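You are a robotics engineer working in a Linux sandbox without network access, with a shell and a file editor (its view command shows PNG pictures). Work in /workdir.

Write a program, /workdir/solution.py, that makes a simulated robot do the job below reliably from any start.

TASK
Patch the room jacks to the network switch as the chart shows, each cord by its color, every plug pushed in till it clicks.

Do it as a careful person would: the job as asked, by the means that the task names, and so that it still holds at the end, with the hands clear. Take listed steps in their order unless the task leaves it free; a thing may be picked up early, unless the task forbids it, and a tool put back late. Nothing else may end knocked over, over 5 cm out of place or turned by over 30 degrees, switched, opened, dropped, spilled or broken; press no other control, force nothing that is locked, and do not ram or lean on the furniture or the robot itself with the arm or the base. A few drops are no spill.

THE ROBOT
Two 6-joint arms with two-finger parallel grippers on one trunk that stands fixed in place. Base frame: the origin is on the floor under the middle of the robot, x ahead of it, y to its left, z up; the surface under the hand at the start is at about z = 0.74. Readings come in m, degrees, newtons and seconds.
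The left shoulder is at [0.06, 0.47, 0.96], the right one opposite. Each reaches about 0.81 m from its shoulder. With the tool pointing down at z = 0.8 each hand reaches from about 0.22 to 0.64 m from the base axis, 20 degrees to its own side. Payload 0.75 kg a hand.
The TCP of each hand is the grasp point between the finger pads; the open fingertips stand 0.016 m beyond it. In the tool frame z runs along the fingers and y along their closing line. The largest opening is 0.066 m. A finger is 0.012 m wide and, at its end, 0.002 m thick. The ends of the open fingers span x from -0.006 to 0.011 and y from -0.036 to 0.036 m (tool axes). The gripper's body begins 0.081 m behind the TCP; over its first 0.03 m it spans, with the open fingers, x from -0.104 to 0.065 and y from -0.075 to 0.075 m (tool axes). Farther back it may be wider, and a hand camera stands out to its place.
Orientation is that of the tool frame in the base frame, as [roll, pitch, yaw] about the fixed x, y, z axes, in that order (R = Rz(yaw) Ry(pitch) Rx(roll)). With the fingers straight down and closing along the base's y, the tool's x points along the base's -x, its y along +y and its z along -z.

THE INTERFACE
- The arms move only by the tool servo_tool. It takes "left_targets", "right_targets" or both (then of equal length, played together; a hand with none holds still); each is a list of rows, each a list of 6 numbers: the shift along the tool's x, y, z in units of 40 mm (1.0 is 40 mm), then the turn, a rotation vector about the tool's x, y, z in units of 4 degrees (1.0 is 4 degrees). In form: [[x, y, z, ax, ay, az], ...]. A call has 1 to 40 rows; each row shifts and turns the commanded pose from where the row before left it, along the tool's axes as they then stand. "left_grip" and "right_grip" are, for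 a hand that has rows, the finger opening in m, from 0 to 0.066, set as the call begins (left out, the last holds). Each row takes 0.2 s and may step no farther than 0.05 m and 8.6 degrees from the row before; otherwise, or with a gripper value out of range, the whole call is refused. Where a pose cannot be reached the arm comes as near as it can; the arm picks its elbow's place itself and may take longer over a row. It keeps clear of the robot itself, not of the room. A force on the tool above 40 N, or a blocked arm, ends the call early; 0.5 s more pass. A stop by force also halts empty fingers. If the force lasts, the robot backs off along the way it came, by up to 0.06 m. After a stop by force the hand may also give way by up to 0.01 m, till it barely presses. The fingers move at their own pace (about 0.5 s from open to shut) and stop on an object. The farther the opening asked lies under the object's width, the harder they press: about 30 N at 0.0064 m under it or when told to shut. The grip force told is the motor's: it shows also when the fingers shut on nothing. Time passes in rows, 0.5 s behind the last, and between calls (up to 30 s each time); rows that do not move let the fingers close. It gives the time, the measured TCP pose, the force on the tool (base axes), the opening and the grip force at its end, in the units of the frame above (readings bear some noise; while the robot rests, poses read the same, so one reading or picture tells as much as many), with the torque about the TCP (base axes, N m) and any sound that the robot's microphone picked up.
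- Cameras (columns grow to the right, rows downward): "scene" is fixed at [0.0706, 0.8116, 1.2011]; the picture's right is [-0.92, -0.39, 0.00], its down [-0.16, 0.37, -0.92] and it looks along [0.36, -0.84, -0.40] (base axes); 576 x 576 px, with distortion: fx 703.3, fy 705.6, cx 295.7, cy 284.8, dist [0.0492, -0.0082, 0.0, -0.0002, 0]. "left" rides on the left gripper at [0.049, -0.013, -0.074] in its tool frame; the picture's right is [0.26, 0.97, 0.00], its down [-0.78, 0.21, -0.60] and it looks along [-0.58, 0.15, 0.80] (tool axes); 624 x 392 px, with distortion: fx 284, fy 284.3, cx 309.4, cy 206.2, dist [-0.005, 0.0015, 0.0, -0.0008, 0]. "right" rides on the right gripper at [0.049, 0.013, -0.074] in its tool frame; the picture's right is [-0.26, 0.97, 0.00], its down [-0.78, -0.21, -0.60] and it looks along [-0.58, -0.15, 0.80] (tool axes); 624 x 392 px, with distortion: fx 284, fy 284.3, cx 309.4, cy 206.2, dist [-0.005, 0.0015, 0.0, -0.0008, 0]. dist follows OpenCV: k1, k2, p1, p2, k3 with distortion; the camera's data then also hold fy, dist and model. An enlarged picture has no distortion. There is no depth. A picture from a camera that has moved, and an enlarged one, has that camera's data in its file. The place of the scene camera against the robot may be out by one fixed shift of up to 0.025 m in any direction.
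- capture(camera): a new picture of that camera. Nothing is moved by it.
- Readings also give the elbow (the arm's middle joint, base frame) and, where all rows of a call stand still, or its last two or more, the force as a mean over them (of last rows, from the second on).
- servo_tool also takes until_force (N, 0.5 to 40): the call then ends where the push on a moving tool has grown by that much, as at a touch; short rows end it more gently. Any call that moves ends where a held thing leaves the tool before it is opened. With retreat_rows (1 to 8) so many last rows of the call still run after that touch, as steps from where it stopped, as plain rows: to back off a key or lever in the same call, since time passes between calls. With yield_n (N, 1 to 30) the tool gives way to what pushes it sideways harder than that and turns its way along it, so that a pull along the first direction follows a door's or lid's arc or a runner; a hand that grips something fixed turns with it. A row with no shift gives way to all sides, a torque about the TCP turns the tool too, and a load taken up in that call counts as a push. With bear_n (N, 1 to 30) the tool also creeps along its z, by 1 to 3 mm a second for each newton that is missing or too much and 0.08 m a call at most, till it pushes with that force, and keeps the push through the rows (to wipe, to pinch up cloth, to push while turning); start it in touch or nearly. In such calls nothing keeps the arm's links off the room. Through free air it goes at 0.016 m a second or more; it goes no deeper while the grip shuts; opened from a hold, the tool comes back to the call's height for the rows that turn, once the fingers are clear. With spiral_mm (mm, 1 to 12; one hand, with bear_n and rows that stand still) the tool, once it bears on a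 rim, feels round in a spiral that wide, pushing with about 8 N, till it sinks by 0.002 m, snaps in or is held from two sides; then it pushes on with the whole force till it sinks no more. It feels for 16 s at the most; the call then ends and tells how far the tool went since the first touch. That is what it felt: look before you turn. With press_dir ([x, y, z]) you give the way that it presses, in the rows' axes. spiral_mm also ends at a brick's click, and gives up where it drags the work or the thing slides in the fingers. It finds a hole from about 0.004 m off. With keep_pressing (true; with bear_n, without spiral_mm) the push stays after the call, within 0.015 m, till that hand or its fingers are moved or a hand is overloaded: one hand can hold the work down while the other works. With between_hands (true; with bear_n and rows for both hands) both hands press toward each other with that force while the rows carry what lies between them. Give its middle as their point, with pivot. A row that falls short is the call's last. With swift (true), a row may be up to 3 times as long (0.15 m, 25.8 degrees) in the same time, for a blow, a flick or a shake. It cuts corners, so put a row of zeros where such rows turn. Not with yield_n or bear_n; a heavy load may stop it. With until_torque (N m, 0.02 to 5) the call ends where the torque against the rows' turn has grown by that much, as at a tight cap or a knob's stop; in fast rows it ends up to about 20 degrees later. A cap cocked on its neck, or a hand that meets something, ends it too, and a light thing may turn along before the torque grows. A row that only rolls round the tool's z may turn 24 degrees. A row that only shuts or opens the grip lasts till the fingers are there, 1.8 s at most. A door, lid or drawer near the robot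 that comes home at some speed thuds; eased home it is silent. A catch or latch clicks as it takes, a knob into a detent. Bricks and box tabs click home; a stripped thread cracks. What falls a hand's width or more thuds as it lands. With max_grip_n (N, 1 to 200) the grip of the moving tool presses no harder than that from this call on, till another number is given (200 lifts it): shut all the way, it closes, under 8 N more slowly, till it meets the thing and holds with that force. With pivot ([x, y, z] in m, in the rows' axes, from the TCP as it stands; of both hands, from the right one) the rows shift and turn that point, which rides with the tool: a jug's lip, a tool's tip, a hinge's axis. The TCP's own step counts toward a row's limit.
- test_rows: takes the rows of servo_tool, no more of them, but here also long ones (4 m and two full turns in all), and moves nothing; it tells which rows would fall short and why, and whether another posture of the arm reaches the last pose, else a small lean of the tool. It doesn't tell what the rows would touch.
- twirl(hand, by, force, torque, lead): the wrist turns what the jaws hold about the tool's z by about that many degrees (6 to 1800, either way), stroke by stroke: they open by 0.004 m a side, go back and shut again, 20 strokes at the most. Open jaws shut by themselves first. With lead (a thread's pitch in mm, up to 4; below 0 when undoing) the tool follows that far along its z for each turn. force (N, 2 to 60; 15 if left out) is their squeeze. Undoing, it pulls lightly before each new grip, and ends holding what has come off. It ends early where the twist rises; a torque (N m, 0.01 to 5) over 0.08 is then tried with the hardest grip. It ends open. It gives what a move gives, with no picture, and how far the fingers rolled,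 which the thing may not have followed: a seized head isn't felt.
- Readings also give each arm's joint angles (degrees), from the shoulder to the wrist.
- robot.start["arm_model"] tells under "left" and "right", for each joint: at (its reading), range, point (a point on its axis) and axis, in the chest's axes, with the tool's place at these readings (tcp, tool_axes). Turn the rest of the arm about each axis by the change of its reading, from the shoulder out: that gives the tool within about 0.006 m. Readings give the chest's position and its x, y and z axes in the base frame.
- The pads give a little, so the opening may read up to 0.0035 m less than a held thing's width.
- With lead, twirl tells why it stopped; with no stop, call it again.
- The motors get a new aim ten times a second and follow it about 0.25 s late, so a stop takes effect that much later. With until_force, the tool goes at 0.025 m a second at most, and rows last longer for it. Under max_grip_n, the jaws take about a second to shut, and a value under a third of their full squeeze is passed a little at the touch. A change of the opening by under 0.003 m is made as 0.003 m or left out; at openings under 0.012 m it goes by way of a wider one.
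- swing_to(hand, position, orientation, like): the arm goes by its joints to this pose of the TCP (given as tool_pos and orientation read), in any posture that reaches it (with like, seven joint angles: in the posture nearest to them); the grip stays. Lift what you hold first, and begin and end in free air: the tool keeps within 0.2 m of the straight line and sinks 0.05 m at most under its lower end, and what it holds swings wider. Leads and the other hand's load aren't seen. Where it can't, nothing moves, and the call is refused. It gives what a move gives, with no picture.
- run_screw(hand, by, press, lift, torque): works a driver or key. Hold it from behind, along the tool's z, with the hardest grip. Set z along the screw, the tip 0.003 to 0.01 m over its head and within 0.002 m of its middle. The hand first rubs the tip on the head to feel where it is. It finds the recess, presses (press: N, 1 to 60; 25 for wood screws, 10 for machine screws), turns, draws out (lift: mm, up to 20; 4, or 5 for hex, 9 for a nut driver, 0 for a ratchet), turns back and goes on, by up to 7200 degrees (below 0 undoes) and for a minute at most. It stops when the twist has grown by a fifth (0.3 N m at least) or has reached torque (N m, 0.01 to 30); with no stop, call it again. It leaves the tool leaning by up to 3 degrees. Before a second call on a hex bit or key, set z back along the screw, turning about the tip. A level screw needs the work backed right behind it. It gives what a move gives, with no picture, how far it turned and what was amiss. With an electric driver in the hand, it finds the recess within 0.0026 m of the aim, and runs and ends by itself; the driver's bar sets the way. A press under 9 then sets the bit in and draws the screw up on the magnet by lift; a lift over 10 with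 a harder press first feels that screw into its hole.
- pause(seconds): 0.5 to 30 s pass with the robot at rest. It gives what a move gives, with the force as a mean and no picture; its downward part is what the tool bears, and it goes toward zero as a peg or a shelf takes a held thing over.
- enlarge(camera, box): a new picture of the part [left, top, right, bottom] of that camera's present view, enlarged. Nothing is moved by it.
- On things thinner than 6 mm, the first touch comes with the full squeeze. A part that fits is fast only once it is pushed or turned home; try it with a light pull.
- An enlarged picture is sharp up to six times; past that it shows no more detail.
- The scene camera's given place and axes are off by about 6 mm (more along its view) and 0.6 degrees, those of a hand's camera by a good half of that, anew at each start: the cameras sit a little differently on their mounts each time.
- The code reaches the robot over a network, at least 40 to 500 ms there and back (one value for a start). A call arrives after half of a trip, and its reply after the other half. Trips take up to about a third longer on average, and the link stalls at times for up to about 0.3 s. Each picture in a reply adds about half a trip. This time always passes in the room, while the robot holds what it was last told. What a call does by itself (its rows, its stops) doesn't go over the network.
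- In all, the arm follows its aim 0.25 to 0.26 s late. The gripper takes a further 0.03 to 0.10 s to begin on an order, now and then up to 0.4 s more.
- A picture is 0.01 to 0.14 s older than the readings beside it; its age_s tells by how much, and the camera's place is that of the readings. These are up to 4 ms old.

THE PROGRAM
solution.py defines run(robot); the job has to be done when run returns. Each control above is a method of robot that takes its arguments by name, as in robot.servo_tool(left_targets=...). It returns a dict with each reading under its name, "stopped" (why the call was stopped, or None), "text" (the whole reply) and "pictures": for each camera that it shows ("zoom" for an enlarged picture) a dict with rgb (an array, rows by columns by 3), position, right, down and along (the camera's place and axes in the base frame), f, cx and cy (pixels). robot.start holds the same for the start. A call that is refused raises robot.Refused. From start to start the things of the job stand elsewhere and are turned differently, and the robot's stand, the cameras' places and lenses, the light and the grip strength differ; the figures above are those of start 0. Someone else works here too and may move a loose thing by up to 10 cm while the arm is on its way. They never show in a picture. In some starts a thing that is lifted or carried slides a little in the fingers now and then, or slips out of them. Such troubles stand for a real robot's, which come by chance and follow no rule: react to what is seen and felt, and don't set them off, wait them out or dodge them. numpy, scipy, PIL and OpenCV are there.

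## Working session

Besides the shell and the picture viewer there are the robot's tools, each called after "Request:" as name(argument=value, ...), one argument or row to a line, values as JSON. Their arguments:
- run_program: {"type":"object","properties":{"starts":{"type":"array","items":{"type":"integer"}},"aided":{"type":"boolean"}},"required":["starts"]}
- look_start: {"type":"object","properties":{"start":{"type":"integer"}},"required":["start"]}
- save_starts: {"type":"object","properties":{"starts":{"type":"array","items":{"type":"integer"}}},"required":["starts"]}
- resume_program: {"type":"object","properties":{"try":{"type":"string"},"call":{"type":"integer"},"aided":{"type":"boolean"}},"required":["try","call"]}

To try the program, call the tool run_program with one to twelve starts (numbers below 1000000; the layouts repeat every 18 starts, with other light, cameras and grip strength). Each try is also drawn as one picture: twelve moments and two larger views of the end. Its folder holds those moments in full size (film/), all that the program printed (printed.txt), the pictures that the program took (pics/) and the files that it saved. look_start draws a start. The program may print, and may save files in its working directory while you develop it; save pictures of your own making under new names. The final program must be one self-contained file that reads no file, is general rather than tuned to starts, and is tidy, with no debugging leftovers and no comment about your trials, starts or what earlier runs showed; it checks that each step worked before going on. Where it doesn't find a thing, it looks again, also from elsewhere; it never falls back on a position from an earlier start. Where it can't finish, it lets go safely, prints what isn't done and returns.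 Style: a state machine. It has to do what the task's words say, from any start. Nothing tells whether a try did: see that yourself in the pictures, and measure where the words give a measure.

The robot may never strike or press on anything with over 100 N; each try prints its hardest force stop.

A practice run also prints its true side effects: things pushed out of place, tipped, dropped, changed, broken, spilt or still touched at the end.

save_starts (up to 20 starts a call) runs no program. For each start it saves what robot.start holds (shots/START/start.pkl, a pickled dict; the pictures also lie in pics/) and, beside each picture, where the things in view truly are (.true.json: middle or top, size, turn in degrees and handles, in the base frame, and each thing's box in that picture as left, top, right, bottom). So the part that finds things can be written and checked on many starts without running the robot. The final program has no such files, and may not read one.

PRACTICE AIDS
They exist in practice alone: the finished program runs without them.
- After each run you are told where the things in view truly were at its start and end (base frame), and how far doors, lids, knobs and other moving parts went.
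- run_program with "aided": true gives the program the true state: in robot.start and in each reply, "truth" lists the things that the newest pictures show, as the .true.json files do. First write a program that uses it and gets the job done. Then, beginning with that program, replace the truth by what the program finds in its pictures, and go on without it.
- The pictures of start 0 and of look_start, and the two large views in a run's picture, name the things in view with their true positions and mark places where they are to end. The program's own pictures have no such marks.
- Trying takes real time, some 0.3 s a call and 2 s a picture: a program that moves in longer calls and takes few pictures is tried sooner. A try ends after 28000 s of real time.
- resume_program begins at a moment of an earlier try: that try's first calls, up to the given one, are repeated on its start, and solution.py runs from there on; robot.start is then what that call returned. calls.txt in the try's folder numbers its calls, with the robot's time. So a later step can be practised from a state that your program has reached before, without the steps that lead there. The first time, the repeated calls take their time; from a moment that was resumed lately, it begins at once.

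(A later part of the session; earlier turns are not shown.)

```bash
cd /workdir && cat src/50_job.py; cat dev/header.py dev/job.py
```

```text
# ---------------------------------------------------------------- the job

ANY_ROLL = (0, 30, -30, 60, -60, 90)
CHART_LOOKOUTS = ((0, -6), (0, 4), (0, -16), (0, 14), (0, -26), (0.12, -15), (0.12, -30))
JACK_LOOKOUTS = ((6, 5), (6, 13), (13, 8), (-2, 8))
SEARCH_RADII = np.array([2.0, 2.0, 2.6, 1.5, 3.0]) * MM
PUSHING_FORCES = (7, 11, 15, 19, 23, 27, 31, 35)
MOST_PLANS, MOST_SETBACKS = 45, 24


class Job:
    """The state machine. Each state does one step, checks it and returns the next state."""

    def __init__(self, robot):
        self.robot = robot
        self.arms = [Arm(robot, name) for name in ("left", "right")]
        self.calibration = self.table = self.chart = self.plan = None
        self.labels = {}
        # The plug that is being taken (base frame), the plug in the fingers (tool frame) and its jack (base frame).
        self.seen = self.held = self.jack = None
        self.landing = self.retreat = 0
        self.entries = self.plans = self.setbacks = 0

    def run(self):
        state = self.find_panel
        while state:
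            note("STATE", state.__name__)  #D
            try:
                state = state()
            except (Setback, self.robot.Refused) as setback:
                note("SETBACK", state.__name__, setback)  #D
                self.setbacks += 1
                state = self.recover if self.setbacks < MOST_SETBACKS + 4 else None
        self.report()

    def report(self):
        if not self.chart:
            print("Not done: the panel was not found or its chart could not be read.")
            return
        missing = [f"{colour} in jack {jack + 1} from the left"
                   for colour, jacks in self.chart.items() for jack in jacks if jack not in self.table.filled]
        print("Not done: " + ", ".join(missing) if missing else "All plugs are in.")

    @property
    def panel(self):
        return self.calibration.panel

    @property
    def empty_jacks(self):
        return [jack for jack in ALL_JACKS if jack not in self.table.filled]

    @property
    def nearest_first(self):
        return sorted(self.arms, key=lambda arm: arm is not self.arm)

    # ---- moving

    @staticmethod
    def go(arm, goal, grip=None):
        """Takes the hand to the goal, above everything that stands on the table."""
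        ends = [shifted(pose, (0, 0, max(0, SAFE_Z - pose[2, 3]))) for pose in (arm.pose, goal)]
        if distance(arm.pose, ends[0]) > 12 * MM:
            arm.travel(ends[0])
        arm.travel(ends[1], goal, grip=grip)

    def park(self, arm):
        goal = leaning((0.30, 0.45 * arm.side, 1.02))
        if distance(arm.pose, goal) > 30 * MM:
            self.go(arm, goal)

    def bring(self, arm, goal):
        """Only one hand is before the panel at a time."""
        for other in self.arms:
            if other is not arm:
                self.park(other)
        self.arm = arm
        self.go(arm, goal, WIDE_OPEN)

    def lookout(self, arm, place, yaw=0, pitch=0):
        """A tool pose given in the panel's frame, drawn toward the arm's side till it is in easy reach."""
        poses = [self.panel @ leaning(np.add(place, (0, arm.side * aside, 0)), yaw, pitch) for aside in np.arange(0, 0.3, 0.02)]
        return next((pose for pose in poses if arm.margin([pose]) > 8 and np.linalg.norm(arm.wrist(pose)) < 0.555), poses[-1])

    def tool_at_plug(self, behind=0, above=0):
        """The tool pose of the grasp, or one so far behind it along the plug and above it along the fingers."""
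        return backed_off(levelled(self.seen) @ frame((-behind, 0, min(behind, 1.5 * MM))) @ self.plan.grasp.tool, above)

    def tool_at_jack(self, depth, across=(0, 0)):
        return plug_in(self.jack, depth, across) @ inverse(self.held)

    def depth_read(self):
        return apply(inverse(self.jack) @ self.arm.pose @ self.held, (NOSE[1, 0], 0, 0))[0]

    def check_hold(self):
        if not self.plan.grasp.widths[0] < self.arm.opening < self.plan.grasp.widths[1]:
            raise Setback("the fingers don't hold the plug")

    def put_down(self, held, resting):
        """Lays the plug on the table and lets it go."""
        arm = self.arm
        arm.travel(*carrying_way(arm.pose, held, shifted(resting, (0, 0, 3 * MM))), step=15 * MM, free=False)
        self.let_go()

    def let_go(self):
        """Opens the fingers and, only once they are open, draws them back."""
        arm = self.arm
        opening = max(22 * MM, min(arm.opening + 6 * MM, 28 * MM))
        for _ in range(3):
            arm.grip(opening)
            if arm.opening > opening - 4 * MM:
                break
        self.held = None
        arm.travel(backed_off(arm.pose, 50 * MM), step=12 * MM)

    # ---- looking

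    def sight_panel(self, view, wide=14 * MM):
        """Finds the panel near where it is expected, and calibrates the arm by it. Gives its pose (tool frame) or None."""
        arm = self.arm
        pose = inverse(arm.pose) @ self.panel
        steps = np.arange(-wide, wide + 0.1 * MM, 0.75 * MM)
        pose = best_shift(view, jack_edges(view, self.empty_jacks, 2 * MM), pose, grid([-8 * MM, 0, 8 * MM], steps, steps))
        pose, share, count = fit_pose([view], lambda view, _: panel_outline(view, self.empty_jacks), pose, spread(15, 3), (2, 1.2, 0.6, 0.3))
        note("  panel", arm.name, round(share, 2), count)  #D
        if share < 0.6 or count < 35:
            snap("nopanel", view, [(apply(pose, np.vstack([e.points for e in panel_outline(view, self.empty_jacks)])), (0, 0, 255))])  #D
            return None
        self.learn_panel(view, pose, count)
        return pose

    def learn_panel(self, view, pose, count):
        """The face's few edges tell its pitch poorly, and its other angles only where several jacks show."""
        turn = 0.7 if count > 150 else 2.0
        self.calibration.learn_panel(self.arm, pose, middle_in_sight(view, pose), spread(1.5, (turn, 6, turn)))

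    def unseen(self, colour):
        table = self.table
        return 2 - list(table.filled.values()).count(colour) - sum(plug.colour == colour for plug in table.plugs)

    def still_lying(self, view, plug):
        """Whether the view shows the plug where it lay before."""
        pose = inverse(self.arm.pose) @ plug.pose @ frame(roll=plug.roll)
        return shift_onto_plug(view, plug.colour, pose, 4 * MM)[1] > 0.75

    def loose_plugs(self, view, colour, known):
        """The plugs of a colour that the view shows lying on the table, beside those that are known."""
        arm, tool, found = self.arm, self.arm.pose, []
        seated = [view.project(apply(inverse(tool) @ self.table.at_jack(jack, SEATED_DEPTH), BOOT.mean(0))) for jack in self.table.filled]
        for place in boot_places(view, tool, colour, apply(self.panel, (-0.15, 0, 0))[:2], (0.15, 0.42)):
            pixel = view.project(apply(inverse(tool), place))
            if (any(np.linalg.norm(pixel - other) < 12 for other in seated)
                    or any(np.linalg.norm(place - apply(plug.pose, BOOT.mean(0))) < 12 * MM for plug in known + found)):
                continue
            pose, rating = match_plug(view, tool, colour, place, range(0, 360, 10))
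            if rating < 0.5:
                continue
            close = arm.look_closely(apply(pose, corners([[-0.045, -0.02, -0.01], [0.025, 0.02, 0.01]]))).of_colour(colour)
            pose, share = fit_lying_plug(close, colour, shift_onto_plug(close, colour, pose, 4 * MM)[0], ANY_ROLL)
            rating = rate_plug(close, colour, pose, np.zeros((1, 3)))[0]
            note("  plug", colour, rpy(inverse(self.panel) @ tool @ pose), round(share, 2), round(rating, 2))  #D
            snap("plug", close, [(plugpts(close, pose), (0, 255, 255))])  #D
            if rating > 0.45 and share > 0.5 and rating + share > 1.2:
                plug = lying_plug(colour, tool @ right_way_round(close, pose))
                if all(distance(plug.pose, other.pose) > 12 * MM for other in known + found):
                    found.append(plug)
                    if not self.plans:
                        self.calibration.learn_height(arm, pose)
                        tool = arm.pose
            if len(found) == self.unseen(colour):
                break
        return found

    def spot_plugs(self, view, earlier):
        """Adds the plugs that the view shows to those on the table. Those that lie as they did earlier need no closer look."""
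        table = self.table
        for colour in self.chart:
            own = view.of_colour(colour)
            for plug in earlier:
                known = [other for other in table.plugs if other.colour == colour]
                if (plug.colour == colour and self.unseen(colour) and self.still_lying(own, plug)
                        and all(distance(plug.pose, other.pose) > 12 * MM for other in known)):
                    table.plugs.append(plug)
            if self.unseen(colour):
                table.plugs += self.loose_plugs(own, colour, [plug for plug in table.plugs if plug.colour == colour])

    def sight_plug(self, wide, rolls=(0,)):
        """Measures the plug that is to be taken, if it lies within this distance of where it was last seen.
        Tells whether it was seen."""
        arm, colour = self.arm, self.plan.plug.colour
        expected = inverse(arm.pose) @ self.seen
        view = arm.look_closely(apply(expected, corners(PLUG_BODY + np.array([[-1], [1]]) * (wide + 2 * MM)))).of_colour(colour)
        pose, share = fit_lying_plug(view, colour, shift_onto_plug(view, colour, expected, wide)[0], rolls)
        rating = rate_plug(view, colour, pose, np.zeros((1, 3)))[0]
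        note("  sight plug", rpy(inverse(expected) @ pose), round(share, 2), round(rating, 2), contact_contrast(view, pose))  #D
        snap("sight", view, [(plugpts(view, pose), (0, 255, 255))])  #D
        if rating < 0.45 or share < 0.45 or rating + share < 1.1 or distance(pose, expected) > 2 * wide + 2 * MM:
            return False
        self.seen = arm.pose @ (right_way_round(view, pose) if rolls is ANY_ROLL else pose)
        return True

    def sight_held(self):
        """Measures how the plug sits between the fingers, and checks that it can be pushed in so."""
        arm = self.arm
        self.check_hold()
        view = arm.look_closely(apply(self.held, np.array([[-41, -6, -7], [-41, 6, -7], [18, -10, 8], [18, 10, 8]]) * MM))
        pose, share = fit_held_plug(view, self.held)
        note("  held", rpy(inverse(self.plan.grasp.held) @ pose), round(share, 2), contact_contrast(view, pose))  #D
        snap("held", view, [(plugpts(view, pose), (0, 255, 255))])  #D
        gripped = apply(inverse(pose), BETWEEN_TIPS)
        if share < 0.5 or not -20 * MM < gripped[0] < -4 * MM or not -8 * MM < gripped[2] < 3 * MM:
            raise Setback("the plug sits badly in the fingers")
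        if share > 0.7 and right_way_round(view, pose) is not pose:
            raise Setback("the plug is upside down")
        tool = self.table.at_jack(self.plan.jack, SEATED_DEPTH) @ inverse(pose)
        if arm.margin([tool]) < 0.5 or self.table.clearance(apply(tool, hand_points(arm.opening)), self.table.filled) < 0.5 * MM:
            raise Setback("the hand has no room at the jack")
        self.held = pose

    def sight_jack(self, wide, deviations):
        """Measures where the jack is, if it lies within this distance of where it is expected. Tells whether it was seen."""
        arm, pose = self.arm, inverse(self.arm.pose) @ self.jack
        view = arm.look_closely(apply(pose, grid([0], [-1, 1], [-0.6, 1.1]) * (wide + 14 * MM)))
        view.hide(apply(self.held, corners(part)) for part in (NOSE, BOOT))
        seen, rating = match_jack(view, pose, wide)
        seen, share, count = fit_pose([view], jack_outline(self.plan.jack, self.empty_jacks), seen, deviations, (1.0, 0.6, 0.3, 0.3))
        note("  jack", rpy(inverse(pose) @ seen), round(rating, 2), round(share, 2), count)  #D
        snap("jack", view, [(apply(seen, np.vstack([e.points for e in jack_outline(self.plan.jack, self.empty_jacks)(view, seen)])), (0, 0, 255))])  #D
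        if rating < 0.4 or share < 0.55 or count < 15:
            return False
        seen = arm.pose @ seen
        self.jack = frame(seen[:3, 3], roll=np.arcsin(seen[2, 1]) / DEG, yaw=heading(seen))
        return True

    # ---- states

    def find_panel(self):
        for x, z, pitch in ((0.32, 0.92, 40), (0.28, 0.96, 30), (0.38, 0.90, 40)):
            for arm, y in itertools.product(self.arms, (0.15, 0.02, 0.32)):
                self.bring(arm, leaning((x, y * arm.side, z), 0, pitch))
                view = arm.look()
                seen = search_panel(view, arm.pose)
                if seen is not None:
                    self.calibration = Calibration(self.arms, arm.pose @ seen)
                    self.table = Table(self.arms, self.calibration)
                    self.learn_panel(view, seen, 0)
                    return self.calibrate
        return self.withdraw

    def calibrate(self):
        """Each arm looks at the panel from several sides, to learn the errors of its readings."""
        for arm in self.nearest_first:
            self.bring(arm, self.lookout(arm, (-0.14, 0, 0.13), 0, 40))
            view = arm.look()
            seen = search_panel(view, arm.pose)
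            if seen is not None:
                self.learn_panel(view, seen, 0)
            for place, yaw, pitch in (((-0.09, 0.05, 0.07), 0, 20), ((-0.12, 0.15, 0.08), -35, 10),
                                      ((-0.11, 0, 0.08), 30, 15), ((-0.19, 0.05, 0.12), 0, 15)):
                arm.travel(self.lookout(arm, np.multiply(place, (1, arm.side, 1)), yaw * arm.side, pitch))
                self.sight_panel(arm.look())
        note("PANEL", rpy(self.panel))  #D
        return self.read_labels

    def read_labels(self):
        """Reads what is written over each jack."""
        self.labels = {}
        for arm, aside in itertools.product(self.nearest_first, (0, 0.08, -0.08)):
            self.bring(arm, self.lookout(arm, (-0.14, aside, 0.13), 0, 45))
            for row in (ROOM_JACKS, SWITCH_JACKS):
                unread = [jack for jack in ALL_JACKS if JACK_Y[jack] in row and jack not in self.labels]
                if unread:
                    view = arm.look_closely(apply(inverse(arm.pose) @ self.panel, corners(box_of(row) * [0, 1, 1])))
                    panel = self.sight_panel(view)
                    snap("labels", view)  #D
                    for jack in unread * (panel is not None):
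                        label = jack_label(view, panel, jack)
                        if label:
                            self.labels[jack] = label
            if len(self.labels) == len(JACK_Y):
                return self.read_chart
        raise Setback("the labels can't be read")

    def read_chart(self):
        """Reads from the chart which room jack and which port each colour joins.
        The fingers hide a part of it, so its cells are gathered over several looks."""
        rows = [{jack: label for jack, label in self.labels.items() if JACK_Y[jack] in row} for row in (ROOM_JACKS, SWITCH_JACKS)]
        between_fingers = np.vstack([finger_points(np.array([TIP_FRONT, FINGER_ROOT]), side, WIDE_OPEN) for side in (1, -1)])
        jacks = {}
        for arm, (aside, yaw) in itertools.product(self.nearest_first, CHART_LOOKOUTS):
            self.bring(arm, self.lookout(arm, (-0.16, aside * arm.side, 0.2), yaw * arm.side, 15))
            view = arm.look_closely(between_fingers)
            snap("chart", view)  #D
            for (colour, end), word in chart_cells(view, inverse(arm.pose) @ self.panel).items():
                jack = same_word(word, rows[end])
                if jack is not None:
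                    jacks[colour, end] = jack
            note("CHART", jacks)  #D
            if len(set(jacks.values())) == 2 * len(COLOURS):
                self.chart = {colour: (jacks[colour, 0], jacks[colour, 1]) for colour in COLOURS}
                return self.survey
        raise Setback("the chart can't be read")

    def survey(self):
        """Looks over the table till all loose plugs are found."""
        table = self.table
        self.plan = self.jack = None
        if len(table.filled) == 2 * len(self.chart):
            return self.verify
        earlier, table.plugs = table.plugs, []
        for aside, arm, (x, pitch) in itertools.product((0, 0.2), self.nearest_first, ((-0.2, 5), (-0.26, -5), (-0.14, 15))):
            self.bring(arm, self.lookout(arm, (x, aside * arm.side, 0.2), -10 * arm.side, pitch))
            view = arm.look()
            self.sight_panel(view)
            snap("scan", view)  #D
            self.spot_plugs(view, earlier)
            table.note_cords(view, arm.pose)
            if not any(self.unseen(colour) for colour in self.chart):
                break
        show_table(self)  #D
        return self.choose

    def choose(self):
        self.plans += 1
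        if self.plans > MOST_PLANS:
            return self.withdraw
        self.plan = self.table.next_plan(self.chart)
        if not self.plan:
            raise Setback("no plug that can be taken was seen")
        show_plan(self)  #D
        return self.peek

    def peek(self):
        """Looks down the way that the fingers will come, to see whether the plug still lies as planned and what lies across it."""
        plan, table = self.plan, self.table
        arm, planned = plan.arm, plan.plug
        self.bring(arm, peephole(arm, planned.pose @ plan.grasp.tool))
        self.seen = planned.pose @ frame(roll=planned.roll)
        if not self.sight_plug(12 * MM, ANY_ROLL):
            table.plugs = table.others(planned)
            raise Setback("the plug is not where it was")
        plug, (low, high) = lying_plug(planned.colour, self.seen), plan.grasp.rolls
        if (distance(plug.pose, planned.pose) > 14 * MM or abs(heading(inverse(planned.pose) @ plug.pose)) > 14
                or not low - 5 < plug.roll < high + 5):
            table.plugs = table.others(planned) + [plug]
            return self.choose
        pose = inverse(arm.pose) @ levelled(self.seen)
        view = arm.look_closely(apply(pose, corners(np.array([[-75, -22, -6], [20, 22, 15]]) * MM)))
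        self.landing, self.retreat = table.way_in(plan, view, pose)
        return self.take

    def take(self):
        """Closes in on the plug, looking again at each step, and grips it."""
        arm, grasp = self.arm, self.plan.grasp
        self.go(arm, self.tool_at_plug(self.landing, HOVER), grasp.opening)
        seen = self.sight_plug(12 * MM)
        arm.travel(self.tool_at_plug(self.landing, 22 * MM), step=10 * MM)
        if not self.sight_plug(5 * MM if seen else 10 * MM) and not seen:
            raise Setback("the plug is not where it was")
        arm.travel(self.tool_at_plug(self.landing, 0 if self.landing else 4 * MM), step=6 * MM, free=not self.landing)
        self.sight_plug(3 * MM)
        goal = self.tool_at_plug()
        arm.travel(goal, step=4 * MM, free=False)
        note("  landed", rpy(inverse(goal) @ arm.pose), arm.force)  #D
        if arm.pose[2, 3] - goal[2, 3] > 4.5 * MM:
            raise Setback("the fingers came down on something")
        arm.grip(0)
        self.held = grasp.held
        note("  closed", arm.opening, rpy(inverse(goal) @ arm.pose), arm.force)  #D
        if arm.opening < grasp.widths[0]:
            raise Setback("the fingers missed the plug")
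        return self.lift

    def lift(self):
        arm = self.arm
        drawn = shifted(arm.pose, levelled(self.seen)[:3, :3] @ (-self.retreat, 0, self.retreat / 15))
        arm.travel(drawn, backed_off(drawn, HOVER), step=12 * MM)
        self.check_hold()
        return self.carry if self.plan.resting is None else self.lay_down

    def lay_down(self):
        self.put_down(self.held, self.plan.resting)
        self.table.plugs = self.table.others(self.plan.plug)
        self.table.tried.append(self.plan)
        return self.survey

    def carry(self):
        self.sight_held()
        self.jack, self.entries = jack_pose(self.panel, self.plan.jack), 0
        self.arm.travel(*carrying_way(self.arm.pose, self.held, self.jack_lookouts()[0]), step=20 * MM)
        return self.find_jack

    def jack_lookouts(self):
        """Poses of the plug at which the camera sees past it to the jack."""
        return [plug_in(self.jack, -STANDOFF, (-aside * self.arm.side * MM, -below * MM)) for aside, below in JACK_LOOKOUTS]

    def find_jack(self):
        for index, place in enumerate(self.jack_lookouts()):
            if index or self.entries:
                self.arm.travel(place @ inverse(self.held), step=8 * MM)
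            self.sight_held()
            if self.sight_jack(13 * MM, spread(5, (1, 2, 1))):
                return self.aim
        raise Setback("the jack is not in sight")

    def aim(self):
        """Brings the plug's tip straight before the jack and measures both once more."""
        self.arm.travel(self.tool_at_jack(-20 * MM), self.tool_at_jack(-11 * MM), step=6 * MM)
        self.sight_held()
        self.sight_jack(4 * MM, spread(1.5, (0.5, 1.5, 0.5)))
        return self.enter

    def enter(self):
        """Sets the nose on the jack and circles it there under a light push, so that it slips in."""
        arm, steps = self.arm, np.arange(30)
        arm.clicked = False
        arm.travel(self.tool_at_jack(-4 * MM), self.tool_at_jack(1 * MM), step=3 * MM, free=False)
        show_tip(self, "in")  #D
        radii = np.minimum(1, steps / 20) * np.minimum(1, steps[::-1] / 3)
        circle = radii[:, None] * np.column_stack([np.cos(36 * DEG * steps), np.sin(36 * DEG * steps)])
        arm.press([self.tool_at_jack(1.5 * MM, SEARCH_RADII[self.entries] * point) for point in circle],
                  [self.jack[:3, :3] @ (4.5, *(2 * point)) for point in circle])
        show_tip(self, "circle")  #D
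        return self.push

    def push(self):
        """Pushes harder and harder till the latch clicks, as long as the plug goes in as far as it should."""
        arm = self.arm
        for force in PUSHING_FORCES:
            arm.press([self.tool_at_jack(min(self.depth_read() + MM, SEATED_DEPTH))], [force * self.jack[:3, 0]])
            show_tip(self, f"{force} N")  #D
            if arm.clicked:
                return self.release
            if self.depth_read() < min((force - 2) / 3, 8) * MM:
                break
        snap("blocked", arm.look_closely(apply(self.held, grid([-10, 20], [-12, 12], [-5, 12]) * MM)))  #D
        self.entries += 1
        if self.entries == len(SEARCH_RADII):
            raise Setback("the plug doesn't go in")
        self.back_out()
        return self.find_jack

    def back_out(self):
        self.arm.relax()
        self.arm.travel(shifted(self.arm.pose, -max(0, self.depth_read() + 15 * MM) * self.jack[:3, 0]), step=5 * MM, free=False)

    def release(self):
        self.table.filled[self.plan.jack] = self.plan.plug.colour
        self.table.plugs = self.table.others(self.plan.plug)
        self.arm.relax()
        self.let_go()
        return self.survey

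    def verify(self):
        """Looks at the plugged jacks. One that shows no plug of its colour counts as empty again."""
        table = self.table
        unsure = dict(table.filled)
        for arm, aside, pitch in itertools.product(self.nearest_first, (0.08, -0.08), (30, 10)):
            self.bring(arm, self.lookout(arm, (-0.13, aside, 0.14), 0, pitch))
            view = arm.look()
            snap("verify", view)  #D
            unsure = {jack: colour for jack, colour in unsure.items()
                      if not shows_boot(view, colour, inverse(arm.pose) @ table.at_jack(jack, SEATED_DEPTH))}
            note("  unsure", unsure)  #D
            if not unsure:
                return self.withdraw
        for jack in unsure:
            del table.filled[jack]
        return self.survey

    def recover(self):
        """After a setback: leaves a plug that has clicked in, lays any other back, and starts afresh."""
        arm, plan = self.arm, self.plan
        if plan and not any(plan is each for each in self.table.tried):
            self.table.tried.append(plan)
        if self.held is not None and arm.opening > 3 * MM and (arm.pose @ self.held)[2, 3] > TABLE_Z + 25 * MM:
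            return self.lay_back
        if arm.pose[2, 3] < SAFE_Z - 20 * MM:
            self.let_go()
        self.held = None
        if self.setbacks >= MOST_SETBACKS:
            return self.withdraw
        return self.survey if self.chart else self.read_labels if self.table else self.find_panel

    def lay_back(self):
        """Lays the plug where it was taken or, if the arm can't get there, down where it is."""
        arm, plan, held = self.arm, self.plan, self.held
        if self.jack is not None:
            if arm.clicked and distance(arm.pose @ held, plug_in(self.jack, SEATED_DEPTH)) < 6 * MM:
                return self.release
            self.back_out()
        self.held = None
        try:
            self.put_down(inverse(plan.grasp.tool), plan.plug.pose @ frame((-self.retreat, 0, 0)))
        except Setback:
            here = lying_plug(plan.plug.colour, arm.pose @ held).pose
            self.put_down(held, shifted(here, (min(0, self.panel[0, 3] - 80 * MM - here[0, 3]), 0, 0)))
        return self.recover

    def withdraw(self):
        for arm in self.nearest_first:
            self.park(arm)
        return None


def run(robot):
    Job(robot).run()
import pickle as _pickle, time as _time, traceback as _tb
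import numpy as _np
_np.set_printoptions(precision=2, suppress=True, linewidth=200)
_LOG = []
_STATE = {"n": 0, "file": None, "shots": 0, "t": 0, "most": 1100, "began": _time.time(), "seconds": 4200}
def extra(r):
    return [l for l in r["text"].split("\n") if not l.startswith(("stops so far", "t:", "left_", "right_", "chest", "left joints", "right joints"))]
def note(*a):
    if _STATE["file"]: print(f"[{_STATE['n']}]", *a, file=_STATE["file"], flush=True)
def rpy(T):
    return _np.r_[T[:3, 3] * 1000, Rotation.from_matrix(T[:3, :3]).as_euler("xyz", degrees=True)].round(1)
def snap(name, v, items=()):
    if not _STATE["file"]: return
    im = (255 * (v.rgb[..., ::-1] / 255.) ** 0.7).astype(_np.uint8).copy()
    for P, col in items:
        for p in v.project(P): cv2.circle(im, tuple(p.round().astype(int)), 1 if v.focal > 500 else 0, col, -1)
    cv2.imwrite(f"s{_STATE['n']:04d}_{name}.jpg", im[::-1, ::-1], [1, 88])
def plugpts(v, T):
    return apply(T, _np.vstack([e.points[::2] for e in plug_by_contrast(False)(v, T)[:4]]))
def keep(name, obj):
    if _STATE["file"]: _LOG.append((_STATE["n"], "keep", name, _pickle.loads(_pickle.dumps(obj))))
class Recorder:
    def __init__(s, robot):
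        s._r = robot; s.start = robot.start; s.Refused = robot.Refused; s.truth = robot.start.get("truth")
        _STATE["file"] = open("log.txt", "w"); s._store("start", {}, robot.start)
    def _store(s, name, k, r):
        q = dict(r); q["pictures"] = {c: {a: b for a, b in p.items() if a != "rgb"} for c, p in (r.get("pictures") or {}).items()}
        _LOG.append((_STATE["n"], name, k, q))
    def __getattr__(s, name):
        def call(**k):
            if _STATE["n"] >= _STATE["most"] or _time.time() - _STATE["began"] > _STATE["seconds"]: raise SystemError("call budget")
            r = getattr(s._r, name)(**k); _STATE["n"] += 1; s._store(name, k, r)
            if r.get("truth") is not None: s.truth = r["truth"]
            if name not in ("capture", "enlarge") and extra(r): note("  !!", extra(r))
            return r
        return call
    def close(s):
        _pickle.dump(_LOG, open("log.pkl", "wb"))
def truths(job, colour):
    return [(t['centre'], t['yaw'], t['tilt']) for t in (getattr(job.robot, 'truth', None) or []) if t['name'] == colour + ' plug']
def show_tip(job, tag):
    a = job.arm; note("  tip", tag, rpy(inverse(plug_in(job.jack, 0)) @ a.pose @ job.held), a.force.round(), a.clicked)
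def show_plan(job):
    p = job.plan; g = Rotation.from_matrix((p.grasp.tool @ FINGERS_DOWN)[:3, :3]).as_euler("XYZ", degrees=True).round()
    note("PLAN", p.arm.name, p.plug.colour, rpy(inverse(job.panel) @ p.plug.pose), "jack", p.jack, "grasp", g, round(p.grasp.opening * 1000), "rest", None if p.resting is None else rpy(inverse(job.panel) @ p.resting), round(p.cost, 1))
def show_table(job):
    t = job.table; keep("table", (t.panel, dict(t.filled), [tuple(p) for p in t.plugs], t.cords.astype(_np.float16), [a.errors for a in job.arms]))
def logged_run(robot):
    robot = Recorder(robot)
    try: Job(robot).run()
    except SystemError: note('CUT OFF'); print('cut off by the development budget')
    except Exception: note(_tb.format_exc()); raise
    finally: robot.close()
run = logged_run
```

View /workdir/start0/pics/000_scene.png

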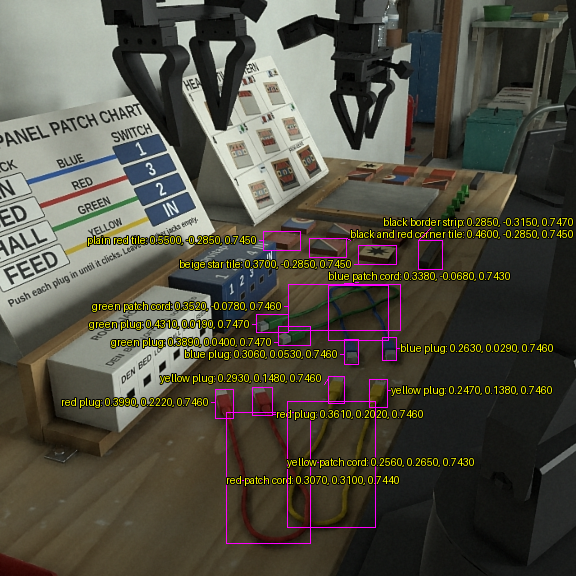

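```bash
cd /workdir && cat tmp/s.sh tmp/l.sh tmp/jj.py tmp/p1.py tmp/p3.py dev/replay.py tmp/v1.py; ls runs | tail -20; ls shots; du -sh runs; df -h . | tail -1
```

```text
#!/bin/sh
# s.sh run: one line per plan with what followed
for d in /workdir/runs/$1*; do echo "== $d"; python3 - $d <<'PY'
import sys,re
line=''
for l in open(sys.argv[1]+'/log.txt'):
    l=re.sub(r'\s+',' ',l.strip()); n=l.split(']')[0][1:]
    if ' PLAN ' in l:
        print(line); m=re.match(r'\[(\d+)\] PLAN (\w)\w+ (\w+) \[(.*?)\] jack (\d+) grasp \[(.*?)\] (\d+) rest (None|\[.*?\])',l)
        f=lambda s,ix:','.join('%.0f'%float(s.strip('[]').split()[i]) for i in ix)
        line=f"{m[1]} {m[2].upper()} {m[3]}({f(m[4],(0,1,5))})>{m[5]} g({f(m[6],(0,1,2))})"+('' if m[8]=='None' else f" rest({f(m[8],(0,1,5))})")
    elif 'SETBACK' in l: line+=f" !{n}:"+l.split('SETBACK')[1][:60]
    elif 'STATE aim' in l: line+=' aim'
    elif 'STATE release' in l: line+=' OK'+last
    elif 'STATE verify' in l or 'STATE withdraw' in l: line+=' '+l.split()[-1]+n
    elif 'NOTE' in l: line+=' '+l
    elif ' tip ' in l and ' N ' in l: last='@'+l.split()[2]
    elif '!!' in l and 'snap' not in l: line+=f" {n}:"+l.split('!!')[1][:40]
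print(line)
PY
done
#!/bin/sh
# l.sh RUN from to [width] : a part of a run's log
awk -v a=$2 -v b=$3 '{n=$1; gsub(/[\[\]]/,"",n); if (n+0>=a && n+0<=b) print}' /workdir/runs/$1/log.txt | sed 's/  */ /g; s/\[ /[/g; s/ \]/]/g' | grep -v "calib misfit\|option" | cut -c1-${4:-170}
import sys,cv2,glob,numpy as np
# jj.py run cols scale start:call[:name] ... : montage over several starts
run=sys.argv[1]; cols=int(sys.argv[2]); sc=float(sys.argv[3]); ims=[]
for a in sys.argv[4:]:
    p=a.split(':'); d=sorted(glob.glob(f'/workdir/runs/{run}_start{p[0]}'))[0]
    for n in p[1].split(','):
        if n[0]=='p':
            sys.path.insert(0,'/workdir/dev'); import replay; replay.load(f'{run}_start{p[0]}'); fs=[replay.FILES[d][int(n[1:])]]
        else: fs=sorted(glob.glob(f'{d}/s{int(n):04d}_*.jpg'))[:1]
        for f in fs:
            im=cv2.imread(f)
            if '/pics/' in f: im=(255*(im/255.)**.7).astype(np.uint8)[::-1,::-1].copy()
            if sc!=1: im=cv2.resize(im,None,fx=sc,fy=sc,interpolation=cv2.INTER_AREA if sc<1 else cv2.INTER_CUBIC)
            cv2.putText(im,p[0]+':'+f.split('/')[-1][:-4],(3,14),0,0.5,(0,255,255),1); ims.append(im)
H=max(i.shape[0] for i in ims);W=max(i.shape[1] for i in ims); rows=(len(ims)+cols-1)//cols
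M=np.zeros((rows*H,cols*W,3),np.uint8)
for k,i in enumerate(ims): M[k//cols*H:k//cols*H+i.shape[0],k%cols*W:k%cols*W+i.shape[1]]=i
cv2.imwrite('/workdir/tmp/m.png',M)
import sys,re,glob,numpy as np
# p1.py run : one line per push
for d in sorted(glob.glob(f'/workdir/runs/{sys.argv[1]}*')):
    line='';held='';jack=''
    for l in open(d+'/log.txt'):
        l=re.sub(r'\s+',' ',l.strip()); n=l.split(']')[0][1:]
        arr=[[float(x) for x in a.split()] for a in re.findall(r'\[([-\d\. e]+)\]',l)[1:]] if ' tip ' in l or ' held ' in l or ' jack [' in l or 'PLAN' in l else None
        if ' PLAN ' in l: m=re.match(r'\[(\d+)\] PLAN (\w)\w+ (\w+) .*? jack (\d+) grasp \[(.*?)\]',l); plan=f"{m[2].upper()}{m[4]:>2} g{int(arr[1][0])},{int(-arr[1][1])}"
        elif ' held [' in l: held=arr[0]
        elif ' jack [' in l: jack=l.split(']')[-1].split()
        elif ' tip in ' in l:
            if line: print(line)
            line=f"{d[-2:]}:{n} {plan} h({held[3]:.0f},{held[4]:.0f},{held[5]:.0f}){'' if float(jack[0])>=.4 else ' X'} |"
        elif ' tip ' in l:
            line+=f" {arr[0][0]:.1f}"+(f"/{np.linalg.norm(arr[1]):.0f}" if 'True' in l else '')+('*' if 'True' in l else '')
    print(line)
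import sys,re,glob,pickle; sys.path.insert(0,'/workdir/dev')
from replay import *
def topview(d,L,n,errs,panel,sc=0.62):
    F=Fake(d,L); e=call(L,n); h=e[2]['camera']; a=Arm(F,h); a.read([x for x in L if x[0]<e[0] and x[1]=='servo_tool'][-1][3]); a.errors=errs[h=='right']
    v=a.view_of(pic(d,e)); xs=np.arange(.01,-.29,-MM/sc); ys=np.arange(.37,-.37,-MM/sc)
    px=v.project(apply(inverse(a.pose)@panel,grid(xs,ys,[TABLE_Z+.003-JACK_Z]))).reshape(len(xs),len(ys),2)
    return sample(v.rgb,px)[...,::-1].copy(),sample(v.clear,px)>.99
if __name__=='__main__':
    ims={}
    for d in sorted(glob.glob('/workdir/runs/02[67]*'))[::-1]:
        s=int(d[-2:])
        if s%18 in ims: continue
        d,L=load(d.split('/')[-1]); T=[e for e in L if e[1]=='keep' and e[2]=='table']
        if not T: continue
        ns=[int(f.split('/')[-1][1:5]) for f in sorted(glob.glob(d+'/s*_scan.jpg'))]; ns=[n for n in ns if n<=T[0][0]]
        im=None
        for n in ns[::-1]:
            i,c=topview(d,L,n,T[0][3][4],T[0][3][0]); im=i if im is None else np.where(c[...,None],i,im)
        im=(255*(im/255.)**.7).astype(np.uint8); cv2.putText(im,f'{s%18} ({s})',(3,14),0,0.5,(0,255,255),1); ims[s%18]=im
    mont([ims[k] for k in sorted(ims)],3)
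import sys; sys.path.insert(0,'/workdir/dev')
from dbg import *
import main, glob, json, os
FILES={}
def load(run):
    d=sorted(glob.glob(f'/workdir/runs/{run}*'))[0]; L=pickle.load(open(d+'/log.pkl','rb'))
    fs=sorted(glob.glob(d+'/pics/*.png'),key=lambda f:int(os.path.basename(f).split('_')[0])); fs=[f for f in fs if not os.path.basename(f).startswith('000')]
    es=[e for e in L if e[1] in('capture','enlarge')]
    assert len(fs)==len(es),(len(fs),len(es))
    FILES[d]={e[0]:f for e,f in zip(es,fs)}
    return d,L
def pic(d,e,cam=None):
    n,_,_,r=e; cam=cam or list(r['pictures'])[0]; p=dict(r['pictures'][cam]); p['rgb']=cv2.imread(FILES[d][n] if n else f'{d}/pics/000_{cam}.png')[...,::-1].copy(); return p
def call(L,n): return next(e for e in L if e[0]==n and e[1]!='keep')
class Fake:
    def __init__(s,d,L):
        s.start=dict(L[0][3]); s.start['pictures']={c:pic(d,L[0],c) for c in ('left','right')}
# offline plan test on the true layouts
import sys,json,pickle,time; sys.path.insert(0,'/workdir/dev')
import main; from main import *
PAN={0:(.466,.125),1:(.516,.175),2:(.466,.025),3:(.516,.125),4:(.516,.025),5:(.466,.025),6:(.416,.125),7:(.416,.175),8:(.466,-.025),9:(.466,.125),10:(.466,.125),11:(.516,.175),12:(.416,.175),13:(.466,-.025),14:(.416,.025),15:(.466,.025),16:(.466,-.025),17:(.516,.175)}
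CH={"blue": (0, 6), "red": (1, 8), "green": (3, 7), "yellow": (5, 10)}
def layout(s):
    T={}
    for cam in ('scene','left','right'):
        for t in json.load(open(f'/workdir/shots/{s}/pics/000_{cam}.true.json'))['things']:
            if t['name'].endswith(' plug') and t['name'].split()[0] in CH: T[t['name'],tuple(t['centre'])]=t
    out=[]
    for t in T.values():
        c=t['name'].split()[0]; y=t['yaw']+90; want=95 if c in('blue','green') else -85
        if abs(wrap(y-want))>90: y+=180
        out.append(Plug(c,frame((*t['centre'][:2],LYING_Z),yaw=wrap(y))@frame((0.0116,0,0)),0))
    return out
class R: pass
def arms(s):
    r=R(); r.start=pickle.load(open(f'/workdir/shots/{s}/start.pkl','rb')); return [Arm(r,n) for n in('left','right')]
if __name__=='__main__':
  A=arms(0)
  for s in map(int,sys.argv[1:]) if sys.argv[1:] else range(18):
    P=frame((*PAN[s],JACK_Z)); C=R(); C.panel=P; t=Table(A,C); t.plugs=layout(s); line=[]; t0=time.time(); n=len(t.plugs)
    while t.plugs:
        p=t.next_plan(CH)
        if not p: line.append('STUCK '+str([(q.colour,rpy(inverse(P)@q.pose)[[0,1,5]]) for q in t.plugs])); break
        g=Rotation.from_matrix((p.grasp.tool@FINGERS_DOWN)[:3,:3]).as_euler('XYZ',degrees=True).round()
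        reach=np.linalg.norm(p.arm.wrist(t.at_jack(p.jack,.012)@inverse(p.grasp.held)))
        line.append(f"{p.plug.colour[0]}{p.jack}{p.arm.name[0].upper()}p{-g[1]:.0f}"+(f"r{g[0]:.0f}" if abs(g[0])>1 else '')+(f"~{reach*100:.0f}" if reach>.545 and p.resting is None else '')+('*(%.0f,%.0f,%.0f)'%tuple(rpy(inverse(P)@p.resting)[[0,1,5]]) if p.resting is not None else ''))
        t.plugs=[q for q in t.plugs if q is not p.plug]
        if p.resting is None: t.filled[p.jack]=p.plug.colour
        else: t.plugs.append(Plug(p.plug.colour,p.resting,0)); t.tried.append(p)
        if len(line)>18: break
    print(s,n,' '.join(line),f'{time.time()-t0:.0f}s',flush=True)
026_start26
026_start27
026_start28
026_start29
026_start30
026_start31
026_start32
026_start33
027_start34
027_start35
027_start36
027_start37
027_start38
027_start39
027_start40
027_start41
027_start42
027_start43
027_start44
027_start45
0
1
10
11
12
13
14
15
16
17
2
3
4
5
6
7
8
9
3.3G	runs
/dev/vda        252G  4.8G   77G   6% /
```

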